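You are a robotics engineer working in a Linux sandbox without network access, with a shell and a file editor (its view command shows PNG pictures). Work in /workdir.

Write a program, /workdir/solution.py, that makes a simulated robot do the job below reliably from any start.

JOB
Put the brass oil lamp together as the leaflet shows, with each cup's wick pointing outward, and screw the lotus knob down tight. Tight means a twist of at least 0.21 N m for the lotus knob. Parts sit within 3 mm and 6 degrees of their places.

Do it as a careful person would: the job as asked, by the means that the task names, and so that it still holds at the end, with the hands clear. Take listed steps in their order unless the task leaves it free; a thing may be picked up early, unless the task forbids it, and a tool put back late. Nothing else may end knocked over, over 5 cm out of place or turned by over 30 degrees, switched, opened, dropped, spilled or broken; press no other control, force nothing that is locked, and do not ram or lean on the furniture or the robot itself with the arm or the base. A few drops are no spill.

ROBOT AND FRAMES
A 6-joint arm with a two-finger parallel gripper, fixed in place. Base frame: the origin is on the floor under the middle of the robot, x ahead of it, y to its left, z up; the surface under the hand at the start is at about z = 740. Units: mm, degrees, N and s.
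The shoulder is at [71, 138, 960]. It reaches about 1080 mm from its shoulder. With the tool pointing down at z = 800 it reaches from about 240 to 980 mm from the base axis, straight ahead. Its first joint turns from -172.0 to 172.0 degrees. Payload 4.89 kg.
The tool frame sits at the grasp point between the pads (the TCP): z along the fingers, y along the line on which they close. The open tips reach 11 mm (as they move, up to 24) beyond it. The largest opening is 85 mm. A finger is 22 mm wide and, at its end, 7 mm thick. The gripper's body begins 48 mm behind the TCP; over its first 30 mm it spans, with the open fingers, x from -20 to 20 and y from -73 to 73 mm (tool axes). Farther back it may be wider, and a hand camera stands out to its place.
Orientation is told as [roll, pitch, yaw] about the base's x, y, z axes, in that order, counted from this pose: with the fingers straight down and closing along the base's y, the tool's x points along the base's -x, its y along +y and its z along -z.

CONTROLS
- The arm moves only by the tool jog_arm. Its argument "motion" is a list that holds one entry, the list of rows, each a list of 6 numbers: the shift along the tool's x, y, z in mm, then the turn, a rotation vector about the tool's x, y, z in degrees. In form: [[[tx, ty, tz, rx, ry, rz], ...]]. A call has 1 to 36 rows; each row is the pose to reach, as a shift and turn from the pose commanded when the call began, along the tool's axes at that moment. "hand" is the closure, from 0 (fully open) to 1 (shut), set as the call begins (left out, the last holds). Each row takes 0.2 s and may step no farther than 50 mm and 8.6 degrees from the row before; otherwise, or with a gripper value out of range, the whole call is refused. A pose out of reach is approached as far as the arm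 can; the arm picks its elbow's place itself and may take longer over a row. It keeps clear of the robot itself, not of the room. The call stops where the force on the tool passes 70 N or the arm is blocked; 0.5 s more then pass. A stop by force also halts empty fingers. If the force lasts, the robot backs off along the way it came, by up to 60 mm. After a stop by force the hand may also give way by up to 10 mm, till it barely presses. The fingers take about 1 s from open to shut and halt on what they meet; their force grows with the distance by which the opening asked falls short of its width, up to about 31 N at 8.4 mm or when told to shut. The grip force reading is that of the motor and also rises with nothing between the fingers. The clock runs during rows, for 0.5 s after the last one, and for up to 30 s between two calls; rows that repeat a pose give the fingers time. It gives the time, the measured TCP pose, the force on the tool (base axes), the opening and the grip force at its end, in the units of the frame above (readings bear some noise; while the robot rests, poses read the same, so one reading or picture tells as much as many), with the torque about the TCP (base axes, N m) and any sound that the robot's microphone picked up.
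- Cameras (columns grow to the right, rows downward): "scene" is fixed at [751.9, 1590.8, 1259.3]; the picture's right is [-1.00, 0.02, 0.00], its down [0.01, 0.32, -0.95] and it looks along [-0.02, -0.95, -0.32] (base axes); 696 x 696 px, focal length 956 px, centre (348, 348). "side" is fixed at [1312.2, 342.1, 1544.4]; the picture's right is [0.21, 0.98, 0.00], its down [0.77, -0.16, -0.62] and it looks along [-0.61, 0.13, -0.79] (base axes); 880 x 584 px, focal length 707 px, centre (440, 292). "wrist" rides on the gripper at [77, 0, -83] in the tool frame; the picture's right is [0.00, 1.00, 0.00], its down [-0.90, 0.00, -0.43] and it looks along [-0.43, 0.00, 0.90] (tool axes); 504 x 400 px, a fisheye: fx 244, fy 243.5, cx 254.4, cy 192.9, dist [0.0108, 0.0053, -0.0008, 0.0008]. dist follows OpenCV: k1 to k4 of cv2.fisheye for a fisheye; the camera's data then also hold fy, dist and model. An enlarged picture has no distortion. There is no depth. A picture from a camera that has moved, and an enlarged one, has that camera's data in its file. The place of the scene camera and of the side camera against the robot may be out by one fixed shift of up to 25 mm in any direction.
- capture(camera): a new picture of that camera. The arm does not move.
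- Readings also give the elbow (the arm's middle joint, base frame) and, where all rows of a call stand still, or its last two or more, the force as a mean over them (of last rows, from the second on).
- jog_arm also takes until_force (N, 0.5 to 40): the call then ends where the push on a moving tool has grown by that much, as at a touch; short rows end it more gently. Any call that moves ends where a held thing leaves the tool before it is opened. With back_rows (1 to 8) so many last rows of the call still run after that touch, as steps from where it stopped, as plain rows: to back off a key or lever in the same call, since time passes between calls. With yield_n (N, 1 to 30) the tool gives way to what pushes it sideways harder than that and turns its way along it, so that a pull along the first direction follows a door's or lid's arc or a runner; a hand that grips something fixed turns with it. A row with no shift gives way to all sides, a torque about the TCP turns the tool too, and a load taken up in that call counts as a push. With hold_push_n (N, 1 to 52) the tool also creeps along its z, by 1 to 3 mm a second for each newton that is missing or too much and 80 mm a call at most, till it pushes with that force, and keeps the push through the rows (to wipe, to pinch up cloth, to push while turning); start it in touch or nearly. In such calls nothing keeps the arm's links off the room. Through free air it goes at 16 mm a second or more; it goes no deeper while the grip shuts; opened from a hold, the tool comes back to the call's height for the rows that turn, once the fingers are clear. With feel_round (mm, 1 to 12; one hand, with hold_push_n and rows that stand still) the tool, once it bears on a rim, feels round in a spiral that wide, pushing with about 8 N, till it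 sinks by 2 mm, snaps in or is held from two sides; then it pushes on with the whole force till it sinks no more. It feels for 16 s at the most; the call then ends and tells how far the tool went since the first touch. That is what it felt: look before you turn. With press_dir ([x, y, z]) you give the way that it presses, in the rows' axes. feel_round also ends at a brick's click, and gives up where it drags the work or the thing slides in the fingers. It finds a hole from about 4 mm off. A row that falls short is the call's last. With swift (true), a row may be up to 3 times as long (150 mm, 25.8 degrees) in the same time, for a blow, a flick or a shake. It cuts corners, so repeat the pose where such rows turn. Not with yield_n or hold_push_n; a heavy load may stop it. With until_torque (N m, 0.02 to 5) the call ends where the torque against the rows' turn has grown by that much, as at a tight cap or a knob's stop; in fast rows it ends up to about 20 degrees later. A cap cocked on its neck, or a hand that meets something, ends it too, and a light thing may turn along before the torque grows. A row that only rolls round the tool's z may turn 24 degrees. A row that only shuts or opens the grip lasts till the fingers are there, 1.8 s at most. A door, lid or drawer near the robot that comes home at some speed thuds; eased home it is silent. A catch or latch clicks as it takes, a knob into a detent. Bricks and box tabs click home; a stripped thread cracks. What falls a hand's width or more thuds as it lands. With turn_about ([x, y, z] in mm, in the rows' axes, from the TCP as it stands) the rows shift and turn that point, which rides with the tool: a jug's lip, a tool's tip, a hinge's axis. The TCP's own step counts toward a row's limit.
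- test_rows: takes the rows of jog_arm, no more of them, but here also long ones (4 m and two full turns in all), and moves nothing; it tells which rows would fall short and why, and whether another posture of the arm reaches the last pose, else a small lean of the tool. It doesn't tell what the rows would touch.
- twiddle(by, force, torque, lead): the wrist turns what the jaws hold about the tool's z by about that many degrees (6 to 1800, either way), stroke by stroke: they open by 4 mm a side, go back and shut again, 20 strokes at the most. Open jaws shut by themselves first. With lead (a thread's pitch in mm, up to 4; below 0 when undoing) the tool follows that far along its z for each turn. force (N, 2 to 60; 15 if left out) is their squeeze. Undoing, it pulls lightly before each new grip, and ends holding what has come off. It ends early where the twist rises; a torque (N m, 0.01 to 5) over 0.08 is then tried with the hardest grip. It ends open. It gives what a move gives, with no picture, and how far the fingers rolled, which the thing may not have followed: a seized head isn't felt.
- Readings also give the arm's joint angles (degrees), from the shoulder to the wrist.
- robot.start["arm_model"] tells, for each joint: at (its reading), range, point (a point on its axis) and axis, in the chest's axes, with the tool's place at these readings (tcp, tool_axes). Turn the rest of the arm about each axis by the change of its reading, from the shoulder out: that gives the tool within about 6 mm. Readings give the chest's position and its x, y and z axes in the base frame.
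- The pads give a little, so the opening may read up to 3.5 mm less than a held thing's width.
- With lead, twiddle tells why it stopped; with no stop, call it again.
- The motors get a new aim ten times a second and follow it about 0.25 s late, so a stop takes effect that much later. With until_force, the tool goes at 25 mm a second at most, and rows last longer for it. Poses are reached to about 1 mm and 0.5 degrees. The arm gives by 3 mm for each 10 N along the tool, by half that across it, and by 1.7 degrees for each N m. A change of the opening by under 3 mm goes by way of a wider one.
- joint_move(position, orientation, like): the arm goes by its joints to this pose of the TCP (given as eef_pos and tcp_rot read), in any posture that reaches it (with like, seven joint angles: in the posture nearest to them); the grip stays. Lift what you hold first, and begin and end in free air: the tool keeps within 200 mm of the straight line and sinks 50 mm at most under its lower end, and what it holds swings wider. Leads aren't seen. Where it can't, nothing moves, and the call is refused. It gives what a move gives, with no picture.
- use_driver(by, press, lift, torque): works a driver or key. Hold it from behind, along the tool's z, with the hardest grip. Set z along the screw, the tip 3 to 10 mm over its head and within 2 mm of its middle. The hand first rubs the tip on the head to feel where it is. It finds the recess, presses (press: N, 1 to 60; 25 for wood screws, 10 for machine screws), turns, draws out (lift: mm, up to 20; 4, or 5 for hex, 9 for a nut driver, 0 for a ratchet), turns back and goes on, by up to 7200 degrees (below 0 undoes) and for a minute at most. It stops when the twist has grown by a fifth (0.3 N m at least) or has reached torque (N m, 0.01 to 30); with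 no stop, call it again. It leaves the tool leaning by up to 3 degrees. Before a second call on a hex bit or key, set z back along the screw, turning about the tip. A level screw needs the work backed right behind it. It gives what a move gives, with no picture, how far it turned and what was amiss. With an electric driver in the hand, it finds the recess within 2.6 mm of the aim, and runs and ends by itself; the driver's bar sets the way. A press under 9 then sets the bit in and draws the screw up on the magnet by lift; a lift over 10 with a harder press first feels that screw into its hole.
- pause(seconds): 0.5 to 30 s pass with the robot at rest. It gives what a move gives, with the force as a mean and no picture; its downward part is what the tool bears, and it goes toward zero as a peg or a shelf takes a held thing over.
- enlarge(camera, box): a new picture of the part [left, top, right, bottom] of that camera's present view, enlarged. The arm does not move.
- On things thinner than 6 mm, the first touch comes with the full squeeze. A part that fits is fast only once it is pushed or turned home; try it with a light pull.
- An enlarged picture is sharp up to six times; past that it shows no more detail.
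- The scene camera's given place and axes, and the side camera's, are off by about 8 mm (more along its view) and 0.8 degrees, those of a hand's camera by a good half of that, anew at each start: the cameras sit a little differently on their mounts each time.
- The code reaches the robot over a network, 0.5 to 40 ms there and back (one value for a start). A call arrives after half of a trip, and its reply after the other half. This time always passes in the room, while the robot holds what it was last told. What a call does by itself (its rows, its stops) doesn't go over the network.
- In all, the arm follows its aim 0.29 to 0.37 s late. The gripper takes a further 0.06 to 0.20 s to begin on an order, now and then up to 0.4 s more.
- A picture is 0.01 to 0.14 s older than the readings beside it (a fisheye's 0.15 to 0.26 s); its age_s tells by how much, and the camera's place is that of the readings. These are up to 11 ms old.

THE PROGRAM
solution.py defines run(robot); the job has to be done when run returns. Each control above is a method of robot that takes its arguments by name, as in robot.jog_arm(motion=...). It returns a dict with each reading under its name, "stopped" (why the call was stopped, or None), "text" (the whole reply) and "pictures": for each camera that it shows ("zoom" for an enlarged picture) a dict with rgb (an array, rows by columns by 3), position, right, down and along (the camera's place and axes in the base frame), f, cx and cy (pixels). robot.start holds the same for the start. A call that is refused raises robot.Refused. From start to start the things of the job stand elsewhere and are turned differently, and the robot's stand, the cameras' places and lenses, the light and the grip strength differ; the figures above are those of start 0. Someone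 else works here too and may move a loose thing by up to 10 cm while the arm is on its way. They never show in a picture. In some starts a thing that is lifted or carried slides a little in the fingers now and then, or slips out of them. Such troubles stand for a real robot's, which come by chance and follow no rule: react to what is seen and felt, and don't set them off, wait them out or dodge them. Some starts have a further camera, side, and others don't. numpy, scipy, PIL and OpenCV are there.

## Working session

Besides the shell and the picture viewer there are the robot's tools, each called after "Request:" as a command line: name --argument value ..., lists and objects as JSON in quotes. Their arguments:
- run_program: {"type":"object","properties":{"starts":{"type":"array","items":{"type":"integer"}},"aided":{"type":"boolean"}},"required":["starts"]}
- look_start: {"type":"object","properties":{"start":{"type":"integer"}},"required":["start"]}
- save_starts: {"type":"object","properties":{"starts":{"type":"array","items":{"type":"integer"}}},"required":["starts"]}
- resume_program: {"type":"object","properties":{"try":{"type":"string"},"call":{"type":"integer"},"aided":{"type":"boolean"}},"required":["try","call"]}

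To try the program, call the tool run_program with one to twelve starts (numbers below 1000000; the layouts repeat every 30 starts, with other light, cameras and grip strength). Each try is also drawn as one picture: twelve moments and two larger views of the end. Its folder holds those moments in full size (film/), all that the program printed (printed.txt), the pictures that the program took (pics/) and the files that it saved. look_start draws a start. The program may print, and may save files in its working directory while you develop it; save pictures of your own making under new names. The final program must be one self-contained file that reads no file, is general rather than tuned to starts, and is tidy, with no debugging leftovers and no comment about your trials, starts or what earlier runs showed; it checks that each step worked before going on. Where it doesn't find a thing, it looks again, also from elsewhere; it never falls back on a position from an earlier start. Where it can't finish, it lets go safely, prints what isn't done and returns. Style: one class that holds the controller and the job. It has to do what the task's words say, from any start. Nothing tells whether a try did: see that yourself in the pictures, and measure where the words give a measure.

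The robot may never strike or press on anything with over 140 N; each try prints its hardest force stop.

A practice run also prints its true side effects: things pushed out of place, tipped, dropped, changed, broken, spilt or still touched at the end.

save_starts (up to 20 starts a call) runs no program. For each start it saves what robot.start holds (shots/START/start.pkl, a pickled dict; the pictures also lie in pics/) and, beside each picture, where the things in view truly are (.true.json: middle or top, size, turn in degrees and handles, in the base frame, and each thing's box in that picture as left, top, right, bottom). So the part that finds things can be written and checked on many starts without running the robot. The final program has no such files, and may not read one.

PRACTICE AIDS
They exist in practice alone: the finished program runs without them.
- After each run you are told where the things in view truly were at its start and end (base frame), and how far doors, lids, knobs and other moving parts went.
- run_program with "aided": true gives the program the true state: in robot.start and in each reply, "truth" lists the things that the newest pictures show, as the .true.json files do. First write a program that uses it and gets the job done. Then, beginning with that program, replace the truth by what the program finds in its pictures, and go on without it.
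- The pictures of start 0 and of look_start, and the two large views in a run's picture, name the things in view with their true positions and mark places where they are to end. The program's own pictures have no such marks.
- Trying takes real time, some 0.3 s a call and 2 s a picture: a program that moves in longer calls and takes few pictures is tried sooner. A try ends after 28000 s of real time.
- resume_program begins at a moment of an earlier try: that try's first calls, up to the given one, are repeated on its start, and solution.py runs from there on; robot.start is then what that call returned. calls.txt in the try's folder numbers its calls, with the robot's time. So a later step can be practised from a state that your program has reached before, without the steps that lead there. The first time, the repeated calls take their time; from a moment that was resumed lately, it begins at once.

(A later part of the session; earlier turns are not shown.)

```bash
cd /workdir; sed -n 1,330p vis.py
```

```text
# ---------------------------------------------------------------- the kit

def circle(radius, height, count=16):
    return radius * heading(np.arange(count) * 360 / count) + height * UP


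def lathe(profile, sides=48):
    """Convex pieces of a turned body, given as (radius, height) corners from the bottom up."""
    rings = [circle(radius, height, sides) for radius, height in profile]
    step = np.diff(np.array(profile, float), axis=0)
    hollow = step[:-1, 0] * step[1:, 1] - step[:-1, 1] * step[1:, 0] < 0
    cuts = [0, *(np.flatnonzero(hollow) + 1), len(profile) - 1]
    return [np.vstack(rings[a:b + 1]) for a, b in zip(cuts, cuts[1:])]


def thinned(points, cell):
    return points[np.unique(np.round(points / cell), axis=0, return_index=True)[1]]


def kind(shape, width=0, floor=0, girth=0, belly=0, rests=()):
    """A sort of part, made of convex pieces.

    Standing, it is gripped where it has this width, with the pads between the heights floor and shoulder. Fallen, it may rest at one
    of these tilts and is gripped at the height belly, where it has this girth. Tilted less than steady, it stands up.
    """
    skin = []
    for piece in shape:
        n = int(np.ptp(piece, axis=0).max() / 3) + 1
        blend = np.array([(i, j, n - i - j) for i in range(n + 1) for j in range(n + 1 - i)]) / n
        skin.append((blend @ piece[ConvexHull(piece).simplices]).reshape(-1, 3))
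    skin = thinned(np.vstack(skin), 3)
    height = max(piece[:, 2].max() for piece in shape)
    steady = np.degrees(np.arctan2(span(skin[skin[:, 2] < .5]).max(), height / 2))
    shoulder = skin[(span(skin) > width / 2 - 1.6) & (span(skin) < width / 2 + 1), 2].max(initial=0)
    return Record(shape=shape, skin=skin, height=height, width=width, floor=floor, girth=girth, belly=belly,
                  rests=rests, steady=steady, shoulder=shoulder)


def grip_pose(kind, yaw, tilt, at_full_stretch):
    """The tool's pose, counted from a standing part's base, in which the pads hold it.

    At full stretch the hand stays further back and holds the part with the pads' far corners.
    """
    axes, (ahead, down, _) = tool_axes(yaw, tilt), 11 * heading(abs(tilt))
    beyond = np.clip(tilt / 4.6, 1 - ahead, ahead - 1)
    if at_full_stretch:
        beyond = max(ahead - (kind.shoulder - kind.floor - 5.5) * ahead / down, -1)
    tips = (kind.floor + down) * UP + beyond * heading(yaw)
    return tips - finger_tip(kind.width) * axes[..., 2], axes


COLLAR, LONG_STEM, RING, CARRIER, CUP = 'bell collar', 'long stem', 'wide ring', 'five-armed carrier', 'oil cup'
SHORT_STEM, BOWL, BEAD, KNOB = 'short stem', 'top bowl', 'small bead', 'lotus knob'
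ORDER = [COLLAR, LONG_STEM, RING, CARRIER, *[CUP] * 5, SHORT_STEM, BOWL, BEAD, KNOB]
ROD_TOP, PEG_REACH, PEG_SEAT, PEG_TOP = 230, 64.1, 4.1, 13.1
ROD = np.vstack([circle(4, z, 8) for z in range(30, ROD_TOP + 1, 2)])
ARM = [np.array([(x, y, z) for x in (10, PEG_REACH) for y in (-3.9, 3.9) for z in (0, 4.6)]),
       *(piece + [PEG_REACH, 0, 0]
         for piece in lathe([(11.2, 0), (11.2, PEG_SEAT), (3.1, PEG_SEAT), (3.1, PEG_TOP)], 24))]
SPOUT = np.array([(15.3, -9.5, 26), (15.3, 9.5, 26), (31.5, 0, 26), (17.8, 0, 17.5)])
SPOUT_FLANKS = np.array([(x, y, 26) for x in (19.5, 21, 22.5) for y in (-4.3, -3.2, 3.2, 4.3)])
WICK = np.array([(x, y, 27.5) for x in (15, 18, 20, 22, 24) for y in (-1.3, 0, 1.3)])
SPOKES = np.vstack([circle(radius, 3, 5) for radius in range(25, 71, 5)])
CROWN = np.vstack([circle(radius, z, 100) for radius in (30, 55, 80, 92) for z in (122, 137, 152)])
FOOT = kind(lathe([(63.7, 0), (64, 4.7), (58.5, 6), (58.5, 10.5), (56, 13), (45, 15), (45, 18), (24.5, 25),
                   (24.5, 30)]))
STRANGER = kind(lathe([(27, 0), (27, 60)]))
KIT = {
    COLLAR: kind(lathe([(21.9, 0), (21.9, 9.4), (10.7, 18.7), (13, 21), (13, 24)]),
                 width=44, floor=.5, girth=44, belly=5, rests=(90, 125, 180)),
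    LONG_STEM: kind(lathe([(12.8, 0), (12.8, 2.9), (8.7, 6.1), (14.8, 15.5), (14.4, 19.5), (9.3, 30), (9.3, 44.4),
                           (12.8, 47.2), (12.8, 50)]), width=26, floor=32, girth=29, belly=17, rests=(92, 180)),
    RING: kind(lathe([(11, 0), (19.6, 4.2), (19.8, 14), (10.8, 18)]),
               width=40, floor=1, girth=40, belly=9, rests=(30, 90)),
    CARRIER: kind(lathe([(13.9, 0), (13.9, 6.6), (11.5, 8.6), (11.5, 22)])
                  + [piece @ turn(72 * k * UP).T for k in range(5) for piece in ARM],
                  width=26, floor=9, girth=24, belly=18, rests=(180,)),
    CUP: kind(lathe([(10.8, 0), (10.8, 2), (7.8, 5.1), (8.8, 9.3), (17.8, 15.3), (18, 26)]) + [SPOUT],
              width=36, floor=11, girth=36, belly=21, rests=(65, 90, 180)),
    SHORT_STEM: kind(lathe([(11.9, 0), (11.9, 2.8), (8.3, 5.9), (8.3, 30.4), (11.9, 33), (11.9, 36)]),
                     width=24, floor=21, girth=24, belly=33, rests=(90,)),
    BOWL: kind(lathe([(18, 0), (31, 6), (38.8, 12), (38.6, 14), (10.2, 14), (10.2, 26)]),
               width=21, floor=15, girth=77, belly=13, rests=(20, 157, 180)),
    BEAD: kind(lathe([(9, 0), (12.3, 3), (12.3, 11), (9, 14)]), width=25, floor=1, girth=25, belly=7, rests=(90,)),
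    KNOB: kind(lathe([(11.3, 0), (11.3, 12.2), (8.6, 12.5), (14.5, 19.3), (14.3, 30.9), (5, 45), (1.1, 53)]),
               width=28, floor=15, girth=29, belly=25, rests=(88, 120)),
}


# ---------------------------------------------------------------- pictures

ANY_WAY = np.eye(6)  # ways in which a fit may move a thing: shifts along and turns about x, y and z
SHIFT, SHIFT_AND_TURN = ANY_WAY[:2], ANY_WAY[[0, 1, 5]]


def view_of(picture):
    """A picture with its camera; for each pixel how yellow it is, also as a tint, and how like brass (0 to 1)."""
    rgb = picture['rgb'].astype(np.float32)
    yellow = rgb[..., 1] - rgb[..., 2]
    tint = yellow / (rgb.sum(2) + 12)
    axes = Rotation.from_matrix(np.array([picture[k] for k in ('right', 'down', 'along')], float)).as_matrix()
    return Record(grey=rgb.mean(2), yellow=yellow, tint=tint, brass=np.clip((tint - .09) / .08, 0, 1),
                  eye=np.array(picture['position'], float), axes=axes, dist=picture.get('dist'),
                  f=np.array([picture['f'], picture.get('fy', picture['f'])]),
                  centre=np.array([picture['cx'], picture['cy']]))


def project(view, points):
    p = (points - view.eye) @ view.axes.T
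    if view.dist is None:
        return view.centre + view.f * p[..., :2] / np.maximum(p[..., 2:], 1)
    aside = span(p)[..., None] + 1e-9
    angle = np.arctan2(aside, p[..., 2:])
    return view.centre + view.f * p[..., :2] / aside * angle * np.polyval([*view.dist[::-1], 1], angle ** 2)


def sample(image, pixels):
    """The image's values at these places; nan outside it."""
    pixels = (pixels - .5).astype(np.float32)
    grid = pixels[:, None] if pixels.ndim == 2 else pixels
    return cv2.remap(image, grid, None, cv2.INTER_LINEAR, borderValue=np.nan).reshape(pixels.shape[:-1])


def blank_out(view, centres, radii=2.5):
    """Marks as unknown what lies behind these balls or outside a fisheye's round."""
    hidden = np.full(view.grey.shape, view.dist is not None, np.uint8)
    if view.dist is not None:
        cv2.circle(hidden, view.centre.astype(int).tolist(), int(1.06 * view.f[0]), 0, -1)
    radii = np.broadcast_to(radii, len(centres))
    ahead = (centres - view.eye) @ view.axes[2] > radii + 10
    centres, radii = centres[ahead], radii[ahead, None] + 2
    middles = project(view, centres)
    sizes = np.max([span(project(view, centres + radii * axis) - middles) for axis in view.axes[:2]], 0)
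    for middle, size in zip(middles.astype(int).tolist(), sizes):
        cv2.circle(hidden, middle, int(1.1 * size), 1, -1)
    view.brass[hidden > 0] = view.grey[hidden > 0] = np.nan


def shows(view, place):
    """Whether a small thing that stands at a place is wholly in view."""
    return not np.isnan(sample(view.brass, project(view, place + np.r_[circle(22, 0, 8), circle(18, 35, 8)]))).any()


def outline(view, shape, axes, place, count=160):
    """Points of a shape that lie on its silhouette (in its own frame), and their normals in the picture."""
    hulls = []
    for piece in shape:
        pixels = project(view, piece @ axes.T + place)
        order = cv2.convexHull(pixels.astype(np.float32), returnPoints=False)[:, 0]
        hulls.append((piece[np.r_[order, order[0]]], pixels[np.r_[order, order[0]]]))
    every = np.vstack([pixels for _, pixels in hulls])
    low, size = every.min(0), np.ptp(every, axis=0).max() + 1e-6
    covered = np.zeros((256, 256), np.uint8)
    points, spots, normals = [], [], []
    for corners, pixels in hulls:
        pixels = (pixels - low) * 240 / size + 8
        cv2.fillConvexPoly(covered, np.round(pixels * 16).astype(np.int32), 1, shift=4)
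        edge = np.diff(pixels, axis=0)
        length = span(edge) + 1e-9
        arc = np.r_[0, np.cumsum(length)]
        steps = np.arange(0, arc[-1], 770 / count)
        i = np.searchsorted(arc, steps, 'right') - 1
        share = ((steps - arc[i]) / length[i])[:, None]
        points.append(corners[i] + share * (corners[i + 1] - corners[i]))
        spots.append(pixels[i] + share * edge[i])
        normals.append(edge[i, ::-1] * [1, -1] / length[i, None])
    points, spots, normals = map(np.vstack, (points, spots, normals))
    column, row = np.round(spots + 2 * normals).astype(int).T
    free = covered[row, column] == 0
    return points[free], normals[free]


def brass_edges(view, pixels, normals, reach):
    """How far out along each normal the brass ends (pixels); nan where it doesn't within reach."""
    steps = np.arange(-reach - 4, reach + 4.1, .5)
    line = pixels[:, None] + steps[:, None] * normals[:, None]
    brass, yellow = sample(view.brass, line), np.nan_to_num(sample(view.yellow, line))
    total, unknown = np.nancumsum(brass, 1), np.cumsum(np.isnan(brass), 1)
    i = np.arange(8, len(steps) - 8)
    drop = (total[:, i - 1] - total[:, i - 7] - total[:, i + 6] + total[:, i]) / 6
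    drop *= unknown[:, i + 8] == unknown[:, i - 8]
    best, rows = np.argmax(drop - .25 * np.abs(steps[i]) / reach, 1), np.arange(len(pixels))
    near = i[best, None] + np.arange(-5, 6)
    fall = np.maximum(-np.diff(yellow[rows[:, None], near], axis=1), 0) ** 2 + 1e-9
    offset = (fall * (steps[near[:, 1:]] - .25)).sum(1) / fall.sum(1)
    return np.where(drop[rows, best] > .45, offset, np.nan)


def measure(view, rim, axes, place, reach):
    """For the outline points in view: place, direction of measure, offset of the edge (mm) and its likely error."""
    corners, normals = rim
    points = corners @ axes.T + place
    pixels = project(view, points)
    shown = ~np.isnan(sample(view.brass, pixels))
    if not shown.any():
        return np.zeros((0, 3)), np.zeros((0, 3)), np.zeros(0), np.zeros(0)
    points, pixels, normals = points[shown], pixels[shown], normals[shown]
    way = np.stack([((project(view, points + step) - pixels) * normals).sum(1) for step in np.eye(3) / 10], 1) * 10
    scale = np.linalg.norm(way, axis=1)
    offset = brass_edges(view, pixels, normals, int(np.clip(reach * np.median(scale) + 1, 2, 120)))
    return points, way / scale[:, None], offset / scale, np.hypot(.35, .45 / scale)


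def solve(matrix, values, errors, spread, stiffness, rest=0.):
    """Least squares that ignores values further off than about spread; stiffness pulls the result towards rest."""
    known = ~np.isnan(values)
    matrix, values, errors = matrix[known], values[known], errors[known]
    result = np.zeros(matrix.shape[1])
    for wider in (4, 2, 1, 1, 1):
        weighted = matrix.T / errors ** 2 / (1 + ((values - matrix @ result) / (wider * spread)) ** 2) ** 2
        result = np.linalg.solve(weighted @ matrix + np.diag(stiffness), weighted @ values + stiffness * rest)
    return result


def fit(views, shape, axes, place, free=SHIFT, reaches=(6, 3, 1.5), count=160):
    """Moves a shape in the free ways onto the brass outlines: (axes, place, the share of it that matches)."""
    rims = None
    if not views:
        return axes, place, 0.
    for reach in reaches:
        if rims is None or free[:, 3:].any():
            rims = [outline(view, shape, axes, place, count) for view in views]
        points, way, offset, error = map(np.concatenate, zip(
            *[measure(view, rim, axes, place, reach) for view, rim in zip(views, rims)]))
        if len(offset) < 25:
            return axes, place, 0.
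        matrix = np.c_[way, np.radians(np.cross(points - place, way))] @ free.T
        step = solve(matrix, offset, error, reach / 3, np.full(len(free), .2))
        axes, place = turn(step @ free[:, 3:]) @ axes, place + step @ free[:, :3]
    return axes, place, np.nan_to_num(np.exp(-((offset - matrix @ step) / error) ** 2 / 2)).mean()


def brassiness(views, points):
    """The share of the views that show brass at each point."""
    values = np.array([sample(view.brass, project(view, points)) for view in views])
    return np.nansum(values, 0) / np.maximum((~np.isnan(values)).sum(0), min(len(views), 3))


def best_turn(views, axes, place, angles, brass, other):
    """Of these turns of a part, the one that best puts one set of its points on brass and the other off it."""
    turns = (axes @ turn(angles[:, None] * UP)).swapaxes(1, 2)
    scores = brassiness(views, place + brass @ turns).mean(1) - brassiness(views, place + other @ turns).mean(1)
    good = scores >= scores.max() - .05
    good &= np.abs(wrap(angles - angles[scores.argmax()])) < 15
    return axes @ turn(bearing(heading(angles[good]).mean(0)) * UP)


def best_shift(views, points, place):
    """The place near the given one at which these points lie best on brass, and how well."""
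    x, y = np.mgrid[-21:22:3, -21:22:3]
    places = place + np.c_[x.ravel(), y.ravel(), 0 * x.ravel()]
    scores = brassiness(views, places[:, None] + thinned(points, 7)).mean(1) - (span(places - place) / 70) ** 2
    return places[scores >= scores.max() - .02].mean(0), scores.max()


def fit_part(views, name, axes, place, free=SHIFT, reaches=(6, 3, 1.5)):
    """Fits one sort of part to the views, with the way that its arms or its wick point: (axes, place, match)."""
    shape = KIT[name].shape
    if name == CARRIER and views:
        axes = best_turn(views, axes, place, np.arange(-36., 36, 2), SPOKES, SPOKES @ turn(36 * UP))
        return fit(views, shape, axes, place, np.r_[free, [[0, 0, 0, *axes[:, 2]]]], reaches, 300)
    if name == CUP and views:
        axes, place, _ = fit(views, shape[:-1], axes, place, free, reaches)
        beside = WICK if axes[2, 2] > .9 else np.vstack([SPOUT_FLANKS @ turn(a * UP) for a in (-50, 50)])
        axes, reaches = best_turn(views, axes, place, np.arange(0., 360), SPOUT_FLANKS, beside), reaches[-1:]
    return fit(views, shape, axes, place, free, reaches)


def fit_tumbled(views, name, place):
    """Fits a part that may stand, lie or lean near a place in any way: (axes, place, match)."""
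    kind, guesses = KIT[name], []
    skin = kind.skin[span(kind.skin) < 19] if name == CUP else kind.skin
    for tilt in (0, *kind.rests):
        for way in np.arange(0, 360, 15 if tilt % 180 else 360):
            axes = turn(tilt * heading(way))
            points = skin @ axes.T
            base = place - np.r_[points.mean(0)[:2], points[:, 2].min()]
            guesses.append((tilt % 180, axes, *best_shift(views, points, base)))
    guesses.sort(key=lambda guess: (guess[0] > 0, -guess[3]))
    return max((fit_part(views, name, axes, base, ANY_WAY, (8, 6, 4, 3, 2, 1.5)) for _, axes, base, _ in guesses[:8]),
               key=lambda found: found[2])


def foot_scores(views, places):
    """How much a broad round brass foot seems to stand at each place."""
    inner, outer = np.r_[circle(56, 8), circle(36, 22, 8)], np.r_[circle(78, 8), circle(25, 62, 8)]
    return brassiness(views, places[:, None] + inner).mean(1) - brassiness(views, places[:, None] + outer).mean(1)


def stereo(a, b):
    """Points in space from two fisheye views that lie side by side."""
    base = np.linalg.norm(b.eye - a.eye)
    along = (b.eye - a.eye) / base
    across = np.cross(a.axes[2], along)
    across /= np.linalg.norm(across)
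    step = 1 / 260
    swing, aside = np.mgrid[-.95:.95:step, -1.45:1.1:step][..., None]
    rays = np.cos(swing) * np.cross(along, across) + np.sin(swing) * across + np.tan(aside) * along
    left, right = (sample(110 * np.sqrt(v.grey / np.nanmean(v.grey)), project(v, v.eye + rays)) for v in (a, b))
    matcher = cv2.StereoSGBM_create(0, 96, 5, P1=100, P2=900, disp12MaxDiff=1, uniquenessRatio=12,
                                    speckleWindowSize=60, speckleRange=1, mode=cv2.STEREO_SGBM_MODE_HH)
    shift = matcher.compute(*(np.nan_to_num(g).clip(0, 255).astype(np.uint8) for g in (left, right))) / 16
    row, column = np.indices(shift.shape)
    right = sample(right, np.dstack([column - shift, row]) + .5)
    left, right = (cv2.Sobel(cv2.GaussianBlur(g, (3, 3), .7), -1, 1, 0) / 8 for g in (left, right))
    both, one, other = (cv2.GaussianBlur(g, (7, 7), 1.8) for g in (left * right, left * left, right * right))
    sure = (shift > 4) & (both > .85 * np.sqrt(one * other)) & (np.abs(left) > 1)
    return a.eye + rays[sure] * base / (np.tan(aside[sure]) - np.tan(aside[sure] - step * shift[sure, None]))


def leaflets(cloud, table, centre):
    """The leaning A3 leaflets in a cloud, each filled in to its full size, and the rest of the cloud."""
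    random, sheets = np.random.default_rng(0), [np.zeros((0, 3))]
    for _ in range(3):
        high = cloud[cloud[:, 2] > table + 45]
        if len(high) < 100:
            break
        a, b, c = high[random.integers(len(high), size=(3, 1500))]
        normal = np.cross(b - a, c - a)
        normal /= np.linalg.norm(normal, axis=1, keepdims=True) + 1e-9
        votes = (np.abs(high @ normal.T - (a * normal).sum(1)) < 4).sum(0) * (np.abs(np.abs(normal[:, 2]) - .48) < .08)
        middle, normal = a[votes.argmax()], normal[votes.argmax()]
        for _ in range(10):
            edge = heading(bearing(normal) + 90)
            on = high[(np.abs((high - middle) @ normal) < 5) & (np.abs((high - middle) @ edge) < 230)]
            on = on[np.argsort(on @ edge)]
            on = max(np.split(on, np.flatnonzero(np.diff(on @ edge) > 25) + 1), key=len)
            if len(on) < 80:
```

```bash
cd /workdir; sed -n 330,345p vis.py; sed -n 1,400p job.py
```

```text
            if len(on) < 80:
                return np.vstack(sheets), cloud
            middle = on.mean(0)
            normal = np.linalg.svd(on - middle, full_matrices=False)[2][2]
        slope = np.cross(normal, edge)
        slope /= np.linalg.norm(slope) * np.sign(slope[2])
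        first, last = np.percentile((on - middle) @ edge, [.3, 99.7])
        if last - first < 50 or np.ptp(on[:, 2]) < 70 or abs(slope[2] - .87) > .05:
            break
        unseen = np.full(2, max(420 - (last - first), 0))
        unseen[int((middle - centre) @ edge < 0)] = min(unseen[0], 20)
        along, rise = np.meshgrid(np.linspace(first - unseen[0], last + unseen[1], 70),
                                  (np.linspace(table, table + 265, 50) - middle[2]) / slope[2])
        sheets.append(middle + along.reshape(-1, 1) * edge + rise.reshape(-1, 1) * slope)
        cloud = cloud[cKDTree(sheets[-1]).query(cloud)[0] > 22]
    return np.vstack(sheets), cloud


# ---------------------------------------------------------------- the job

STATIONS = ((0, 150), (1, 125), (1, 55), (0, 90), (0, 30), (0, -30), (0, -90), (-1, -55), (-1, -125), (0, -150))
GRIPS = [(tilt, False) for tilt in (0, 6, -6, 12, -12, 20, -20, 28, -28, 36, 42, 48)] + [(36, True), (42, True)]
LEANS = np.arange(-62., 47, 6)
YAWS = np.arange(0., 360, 6)
NOTHING = np.zeros((0, 3))
ROOMY = .55  # share of the wanted room that is good enough
TORQUE, PITCH = .26, 1.25


def thing(name, axes, place):
    """A part, or with no name something else of brass, and where its base is."""
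    return Record(name=name, axes=axes, place=place, skin=(KIT[name] if name else STRANGER).skin)


def points_of(things):
    return np.vstack([NOTHING, *(each.skin @ each.axes.T + each.place for each in things)])


def without(things, *some):
    return [each for each in things if not any(each is other for other in some)]


def upright(part):
    return part.axes[2, 2] > .99


class Trouble(Exception):
    """A step went wrong; the text says how."""


class LampBuilder:
    def __init__(self, robot):
        self.robot, self.state = robot, robot.start
        self.lens = view_of(robot.start['pictures']['wrist'])
        place, axes = self.pose()
        self.mount = Record(at=(self.lens.eye - place) @ axes, axes=self.lens.axes @ axes)
        self.foot = TABLE * UP
        self.sheets = self.cloud = self.clutter = NOTHING
        self.loose, self.built, self.emptied, self.held = [], [], [], None
        self.level = None  # the height from which the hand came down to a part or a seat
        self.surveyed = self.tight = False
        self.troubles = Counter()

    def doubt(self, text):
        """Stops for a fresh look at everything, unless this doubt has had one already."""
        if not self.troubles[len(self.built), text]:
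            raise Trouble(text)

    # ------------------------------------------------------------ moving

    def pose(self):
        turned = Rotation.from_euler('xyz', self.state['tcp_rot'], degrees=True).as_matrix()
        return np.array(self.state['eef_pos'], float), turned @ DOWN

    def order(self, control, **arguments):
        """Runs one of the robot's controls and sees that the held part is still there."""
        self.state = control(**arguments)
        if self.held and self.state['gripper_width'] < self.held.width - 7:
            name, self.held = self.held.name, None
            raise Trouble(f'the {name} slipped out of the fingers')

    def follow(self, places, axes, rest=0, **options):
        """Runs through the poses and rests on the last; False if the arm was stopped."""
        rows = np.minimum(np.arange(len(places) + rest), len(places) - 1)
        places, axes = places[rows], axes[rows]
        while len(places):
            here, frame = self.pose()
            rows = np.c_[(places - here) @ frame, rotvec(frame.T @ axes)][:36]
            rows = rows[np.cumsum(np.linalg.norm(rows[:, 3:], axis=1) > 165) == 0]
            self.order(self.robot.jog_arm, motion=[rows.tolist()], **options)
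            if self.state['stopped']:
                return False
            places, axes = places[len(rows):], axes[len(rows):]
        return True

    def go(self, place, axes, rest=0, **options):
        if not self.follow(*leg(self.pose(), (place, axes)), rest, **options):
            self.order(self.robot.pause, seconds=.5)
            raise Trouble('the arm was stopped on its way')

    def sink(self, place, axes, force=4, gentle=9):
        """Goes straight down to a pose, the last millimetres slowly; False if the tool met something."""
        depth = max(self.pose()[0][2] - place[2], .5)
        heights = np.r_[depth - .5, np.arange(depth - 40, gentle, -40), np.arange(gentle, -1, -1.5)]
        places = place + heights[(heights >= 0) & (heights < depth), None] * UP
        return self.follow(places, np.array([axes] * len(places)), until_force=force)

    def rise(self, height):
        place, axes = self.pose()
        self.go(place + height * UP, axes)

    def withdraw(self):
        """Goes back up the way that the hand came down."""
        if self.level:
            self.rise(self.level - self.pose()[0][2])
        self.level = None

    def orbit(self, pose, centre, first, last, **options):
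        """Turns the hand about the plumb line through centre, from one angle to another, counted from a pose."""
        turns = turn(np.linspace(first, last, 2 + int(abs(last - first) / 5))[1:, None] * UP)
        return self.follow(centre + turns @ (pose[0] - centre), turns @ pose[1], 1, **options)

    def fingers(self, width):
        self.go(*self.pose(), hand=1 - np.clip(width, 0, 85) / 85)

    def release(self):
        self.held = None
        self.fingers(self.state['gripper_width'] + 11)

    def lamp(self):
        return [Record(skin=FOOT.skin, axes=np.eye(3), place=self.foot), *self.built]

    def obstacles(self, *but, seat=None, finished=False):
        """Points on all that stands about, but for some parts and for what lies right under a seat."""
        points = np.vstack([self.sheets, self.clutter, points_of(without(self.loose + self.lamp(), *but))])
        if seat:
            points = points[(span(points - seat.place) > 45) | (points[:, 2] > seat.place[2] + 2)]
        return cKDTree(np.vstack([points, ROD + self.foot, CROWN + self.foot if finished else NOTHING]))

    def room(self, obstacles, places, axes, balls, spare=8):
        """For each pose, the least share of the wanted room that is left round arm and hand; -9 if out of reach."""
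        swing, bend, roll, centres, radii = posture(places, axes)
        able = (bend > spare) & (bend < 158 - spare) & (np.maximum(np.abs(roll), np.abs(swing)) < 176 - spare)
        share = np.where(able, np.minimum(.5 + bend / 30, 2), -9)
        grip = places[able, None] + balls[:, :3] @ axes[able].swapaxes(1, 2)
        for centres, radii, wanted in ((centres[able], radii, 15), (grip, balls[:, 3], balls[:, 4])):
            height = centres[..., 2] - self.foot[2] - radii
            gaps = obstacles.query(centres, distance_upper_bound=np.max(radii + 2 * wanted))[0] - radii
            shares = np.minimum(gaps / wanted, np.where(radii < 10, height + 2, height / wanted))
            share[able] = np.minimum(share[able], shares.min(1))
        return share

    def carried(self):
        """The held part as it is in the room."""
        tcp, tool = self.pose()
        return thing(self.held.name, tool @ self.held.axes, tcp + tool @ self.held.place)

    def body(self, width=None):
        """The hand and what it holds, as balls in the tool frame."""
        balls = hand(np.clip(width or self.state['gripper_width'], 0, 85))
        if self.held:
            skin = thinned(points_of([self.held]), 8)
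            balls = np.r_[balls, np.c_[skin, np.tile([4, 5], (len(skin), 1))]]
        return balls

    def travel(self, place, axes, width=None):
        """Goes to a pose by the shortest way that leaves room, and opens the fingers to a width if one is given."""
        obstacles, balls = self.obstacles(), self.body(width) * [1, 1, 1, 1, 3]
        ends, frames = map(np.array, zip(self.pose(), (place, axes)))
        at_ends = self.room(obstacles, ends, frames, balls, 0).clip(-1)

        def margin(route, step):
            places, frames = path(route, step)
            away = np.linalg.norm(places[:, None] - ends, axis=2)
            need = np.minimum(at_ends + away / 20, at_ends.clip(0) + away / 200).min(1).clip(None, 1)
            room = self.room(obstacles, places, frames, balls, 0)
            return (room - need).min() + 2 * min(0, room.min() - min(0, *at_ends))

        route, found = find_route(self.pose(), (place, axes), margin)
        if found < -.8:
            raise Trouble('the arm has no free way')
        for pose in route[1:]:
            self.go(*pose, rest=2 * (pose is route[-1]), **({'hand': 1 - width / 85} if width else {}))

    # ------------------------------------------------------------ looking

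    def aimed(self, view):
        view.eye, view.axes = view.tcp + view.tool @ self.mount.at, self.mount.axes @ view.tool.T
        return view

    def look(self, points=None, hide=(), past_hand=True):
        """A picture of the hand's camera, enlarged round the points if given; blank at the hand and what is to hide."""
        tcp, tool = self.pose()
        if points is None:
            picture = self.robot.capture(camera='wrist')['pictures']['wrist']
        else:
            self.lens.tcp, self.lens.tool = tcp, tool
            pixels, size = project(self.aimed(self.lens), points), np.array(self.lens.grey.shape[::-1])
            half = int(np.clip(np.ptp(pixels, axis=0).max() * .6 + 4, 42, size.min() / 2))
            middle = np.clip((pixels.min(0) + pixels.max(0)) / 2, half, size - half).astype(int)
            box = np.r_[middle - half, middle + half].tolist()
            picture = self.robot.enlarge(camera='wrist', box=box)['pictures']['zoom']
        view = view_of(picture)
        view.tcp, view.tool = tcp, tool
        balls = self.body()[:None if past_hand else 0]
        blank_out(self.aimed(view), tcp + balls[:, :3] @ tool.T, balls[:, 3])
        blank_out(view, thinned(points_of(hide), 6))
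        return view

    def overhead(self, centre, turned, tilt=8, back=30, height=350):
        """A pose high above everything from which the camera looks down on a place."""
        way = bearing(centre - SHOULDER)
        axes = tool_axes(way + turned, tilt)
        place = np.r_[centre[:2], self.foot[2] + height] - back * heading(way + turned)
        while posture(place[None], axes[None])[1][0] < 38:
            place = place - 10 * heading(way)
        return place, axes

    def station(self, side, turned, wider=0):
        """One of the poses, over the foot and to both sides of it, from which the table is searched."""
        centre = SHOULDER + turn(side * (17 + 5 * wider) * UP) @ (self.foot - SHOULDER)
        return self.overhead(centre, turned, 8 + 7 * wider, 30 + 50 * wider)

    def inspect(self, place, hide=()):
        """Close views of what is at a place, from up to four directions that differ as much as may be."""
        axes = tool_axes(*np.array([(yaw, tilt) for yaw in YAWS[::3] for tilt in (-20, 0, 20, 36)]).T)
        places, obstacles, views = place + 15 * UP - 120 * axes[:, :, 2], self.obstacles(), []
        eyes = places + axes @ self.mount.at
        sight = obstacles.query(np.linspace(place + 15 * UP, eyes, 30)[10:])[0].min(0)
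        merit = (self.room(obstacles, places, axes, self.body()) > 1.5) * (60 + 7 * sight.clip(0, 20))
        chosen = []
        while len(chosen) < 4 and merit.max() > 40:
            chosen.append(np.argmax(merit - eyes[:, 2] / 100))
            merit = np.minimum(merit, np.linalg.norm(eyes - eyes[chosen[-1]], axis=1))
        for i in sorted(chosen, key=posture(places, axes)[2].__getitem__):
            self.travel(places[i], axes[i])
            views.append(self.look(np.r_[circle(50, 0), circle(50, 40)] + place, hide))
        return views

    def table_grid(self, centre, half, cell):
        x, y = np.mgrid[-half:half + 1:cell, -half:half + 1:cell]
        return np.dstack([centre[0] + x, centre[1] + y, np.full(x.shape, self.foot[2])])

    def spot_foot(self, views, centre, half, cell):
        """The foot's likeliest place in a square."""
        places = self.table_grid(centre, half, cell).reshape(-1, 3)
        places = places[(span(places - SHOULDER) > 250) & (span(places - SHOULDER) < 1000)]
        scores = np.concatenate([foot_scores(views, some) for some in np.array_split(places, 8)])
        return places[scores.argmax()]

    def calibrate(self, views):
        """Finds the foot and the camera's true seat on the hand together, from views all round the foot."""
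        stiffness, moved = np.array([0, 0, 60, .3, .3, .3, 20, 20, 20]), np.zeros(9)
        moved[2] = self.foot[2] - TABLE
        for reach in (12, 6, 3, 1.5, 1):
            matrix, offsets, errors = [], [], []
            for view in map(self.aimed, views):
                rim = outline(view, FOOT.shape, np.eye(3), self.foot)
                points, way, offset, error = measure(view, rim, np.eye(3), self.foot, reach)
                matrix.append(np.c_[way, -way @ view.tool, -np.radians(np.cross(points - view.eye, way)) @ view.tool])
                offsets.append(offset)
                errors.append(error)
            step = solve(*map(np.concatenate, (matrix, offsets, errors)), reach / 3, stiffness + .01, -moved)
            moved += step
            self.foot = self.foot + step[:3]
            self.mount = Record(at=self.mount.at + step[3:6], axes=self.mount.axes @ turn(step[6:]).T)
        return fit(list(map(self.aimed, views)), FOOT.shape, np.eye(3), self.foot, reaches=(1.5,))[2]

    def survey(self):
        """Finds the foot, calibrates the camera on it, and maps all that stands in the way."""
        self.rise(max(self.foot[2] + 350 - self.pose()[0][2], 0))
        scene = view_of(self.robot.capture(camera='scene')['pictures']['scene'])
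        pairs, zooms, fresh = [], [], (self.mount, TABLE * UP)
        self.foot = self.spot_foot([scene], SHOULDER, 1000, 10)
        for side, turned in STATIONS:
            place, axes = self.station(side, turned)
            self.go(place, axes, 2)
            first = self.look()
            if not side:
                self.foot = self.spot_foot([first], self.foot, 30 if pairs else 200, 5)
                zooms.append(self.look(circle(80, 0) + self.foot))
            self.go(place - 45 * axes[:, 1] - 15 * UP, axes, 2)
            pairs.append((first, self.look()))
        if self.calibrate(zooms) < .5:
            self.mount, self.foot = fresh
            raise Trouble('the lamp foot was not found')
        self.map_obstacles(pairs)
        for height, tilt, back in ((ROD_TOP + 30, 36, 15), (115, 36, 80), (105, 0, 100)):
            for place, axes in self.views_round(height, tilt, back):
                self.travel(place, axes)
                zooms.append(self.look(circle(66, 0) + self.foot))
                _, found, match = fit(zooms[-1:], FOOT.shape, np.eye(3), self.foot, ANY_WAY[:3])
                if match < .3 or span(found - self.foot) > 8:
                    self.doubt('the lamp foot is no longer where it was')
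        self.calibrate(zooms)
        self.surveyed = True

    def views_round(self, height, tilt, back):
        """Up to three roomy poses that face the foot from different sides."""
        yaws = bearing(self.foot - SHOULDER) + np.arange(-150., 151, 10)
        places, axes = self.foot + height * UP - back * heading(yaws), tool_axes(yaws, tilt)
        roomy = np.flatnonzero(self.room(self.obstacles(), places, axes, self.body()) > 1.5)
        if not len(roomy):
            return []
        chosen = np.unique(roomy[np.abs(roomy[:, None] - np.linspace(3, 27, 3 if tilt else 2)).argmin(0)])
        here = posture(*(np.array([x]) for x in self.pose()))[2][0]
        return [(places[i], axes[i]) for i in (chosen if here > 0 else chosen[::-1])]

    def map_obstacles(self, pairs):
        """Finds the leaflets and the other points above the table that two pairs of views agree on."""
        clouds = [stereo(*map(self.aimed, pair)) for pair in pairs]
        clouds = [thinned(c[(c[:, 2] > self.foot[2] + 15) & (span(c - self.foot) < 800)], 3) for c in clouds]
        cloud = np.vstack(clouds)
        cloud = cloud[sum(cKDTree(c).query(cloud, distance_upper_bound=8)[0] < 8 for c in clouds) >= 2]
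        cloud = thinned(cloud[cKDTree(cloud).query_ball_point(cloud, 12, return_length=True) >= 10], 5)
        self.sheets, self.cloud = leaflets(cloud, self.foot[2], self.foot)
        self.set_clutter()

    def set_clutter(self):
        """Takes the points that belong to no part as solid down to the table.

        Bare steel hardly shows in the pictures, so what stands high, well apart from the kit, counts as higher still.
        """
        table, kit = self.foot[2], points_of(self.lamp() + [part for part in self.loose if part.name])
        self.cloud = self.cloud[cKDTree(np.r_[kit, ROD + self.foot]).query(self.cloud)[0] > 22]
        high = self.cloud[(self.cloud[:, 2] > table + 35) & (span(self.cloud - self.foot) > 260)]
        high = high[cKDTree(high).query_ball_point(high, 30, return_length=True) >= 25]
        kit = np.array([self.foot, *(part.place for part in self.loose if part.name and upright(part))])
        high = thinned(high[cKDTree(kit[:, :2]).query(high[:, :2])[0] > 130] * [1, 1, 0] + (table + 230) * UP, 8)
        cloud = np.vstack([np.r_[self.cloud, high] - drop * UP for drop in range(0, 300, 8)])
        self.clutter = thinned(cloud[cloud[:, 2] > table + 5], 6)

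    # ------------------------------------------------------------ reading the lamp

    def wanted(self):
        """The names of the parts that are still to be built in, in their order."""
        names = list(ORDER)
        for part in self.built:
            names.remove(part.name)
        return names

    def cups(self):
        return [part for part in self.built if part.name == CUP]

    def rod_seat(self, name):
        height = FOOT.height + sum(KIT[other].height for other in ORDER[:ORDER.index(name)] if other != CUP)
        return Record(place=self.foot + height * UP, depth=ROD_TOP - height, folds=5,
                      yaw=bearing(self.foot - SHOULDER) + 36 if name == CARRIER else None)

    def peg_seats(self):
        carrier = self.built[ORDER.index(CARRIER)]
        return [Record(place=carrier.place + PEG_REACH * heading(yaw) + PEG_SEAT * UP, depth=PEG_TOP - PEG_SEAT,
                       folds=1, yaw=yaw) for yaw in bearing(carrier.axes[:, 0]) + np.arange(0, 360, 72)]

    def next_seat(self, name):
        """Where a part goes; for a cup, the farthest free peg."""
        if name != CUP:
            return self.rod_seat(name)
        free = [seat for seat in self.peg_seats() if all(span(seat.place - cup.place) > 30 for cup in self.cups())]
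        return max(free, key=lambda seat: span(seat.place - SHOULDER))

    def fit_lamp(self, views, free=SHIFT, reaches=(6, 3, 1.5)):
        """Fits the lamp as far as it is built: (turn, place, match)."""
        shape = FOOT.shape + [piece @ part.axes.T + part.place - self.foot
                              for part in self.built for piece in KIT[part.name].shape]
        return fit(views, shape, np.eye(3), self.foot, free, reaches, 300)

    def move_lamp(self, axes, place):
        for part in self.built:
            part.axes, part.place = axes @ part.axes, place + axes @ (part.place - self.foot)
        self.foot = place

    def track_foot(self, views, reaches=(6, 3, 1.5)):
        """Follows the foot by a few millimetres; False if it isn't there."""
        _, place, match = fit(views, FOOT.shape, np.eye(3), self.foot, SHIFT, reaches)
        if match > .2:
            self.move_lamp(np.eye(3), place)
        return match > .2

    def check_rod(self):
        """Looks whether the next part is on the rod: then brass hides the steel there."""
        self.travel(*self.overhead(self.foot, 60 * (-1) ** self.troubles.total()))
        view = self.look(np.r_[circle(70, 0), circle(10, ROD_TOP)] + self.foot)
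        if not self.track_foot([view]):
            self.doubt('the lamp is no longer where it was')
        for name in [name for name in self.wanted() if name != CUP][:1]:
            seat = self.rod_seat(name)
            line = seat.place + np.linspace(.45, .85, 9)[:, None] * min(KIT[name].height, seat.depth) * UP
            rod, foot = (np.nanmedian(sample(view.tint, project(view, points)))
                         for points in (line + 3.5 * heading(bearing(view.eye - seat.place)), circle(50, 14) + self.foot))
            if rod > .85 * foot:
                self.built.append(thing(name, np.eye(3), seat.place))

    def check_pegs(self):
        """Looks from plumb above how the carrier is turned and which pegs bear cups."""
        if CARRIER in self.wanted():
            return
        self.travel(*self.overhead(self.foot, 150, tilt=-6, back=-68, height=310))
        view = self.look(circle(92, 150) + self.foot)
        if not self.track_foot([view]):
            self.doubt('the lamp is no longer where it was')
        self.built, carrier = without(self.built, *self.cups()), self.built[ORDER.index(CARRIER)]
        carrier.axes = best_turn([view], carrier.axes, carrier.place, np.arange(-36., 36), SPOKES, SPOKES @ turn(36 * UP))
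        for seat in self.peg_seats():
            axes, place, match = fit([view], KIT[CUP].shape[:-1], turn(seat.yaw * UP), seat.place)
            if match > .2 and brassiness([view], place + circle(15, 24)).mean() > .6:
                self.built.append(thing(CUP, axes, seat.place))
        self.move_lamp(self.fit_lamp([view], SHIFT_AND_TURN)[0], self.foot)

    # ------------------------------------------------------------ taking stock

    def take_stock(self, wider):
        """Finds the lamp as it stands, and the brass things round it, and names them from enlarged views."""
        stations, above, zooms = [self.station(*station, wider) for station in STATIONS], [], []
        for pose in stations:
            self.travel(*pose)
```

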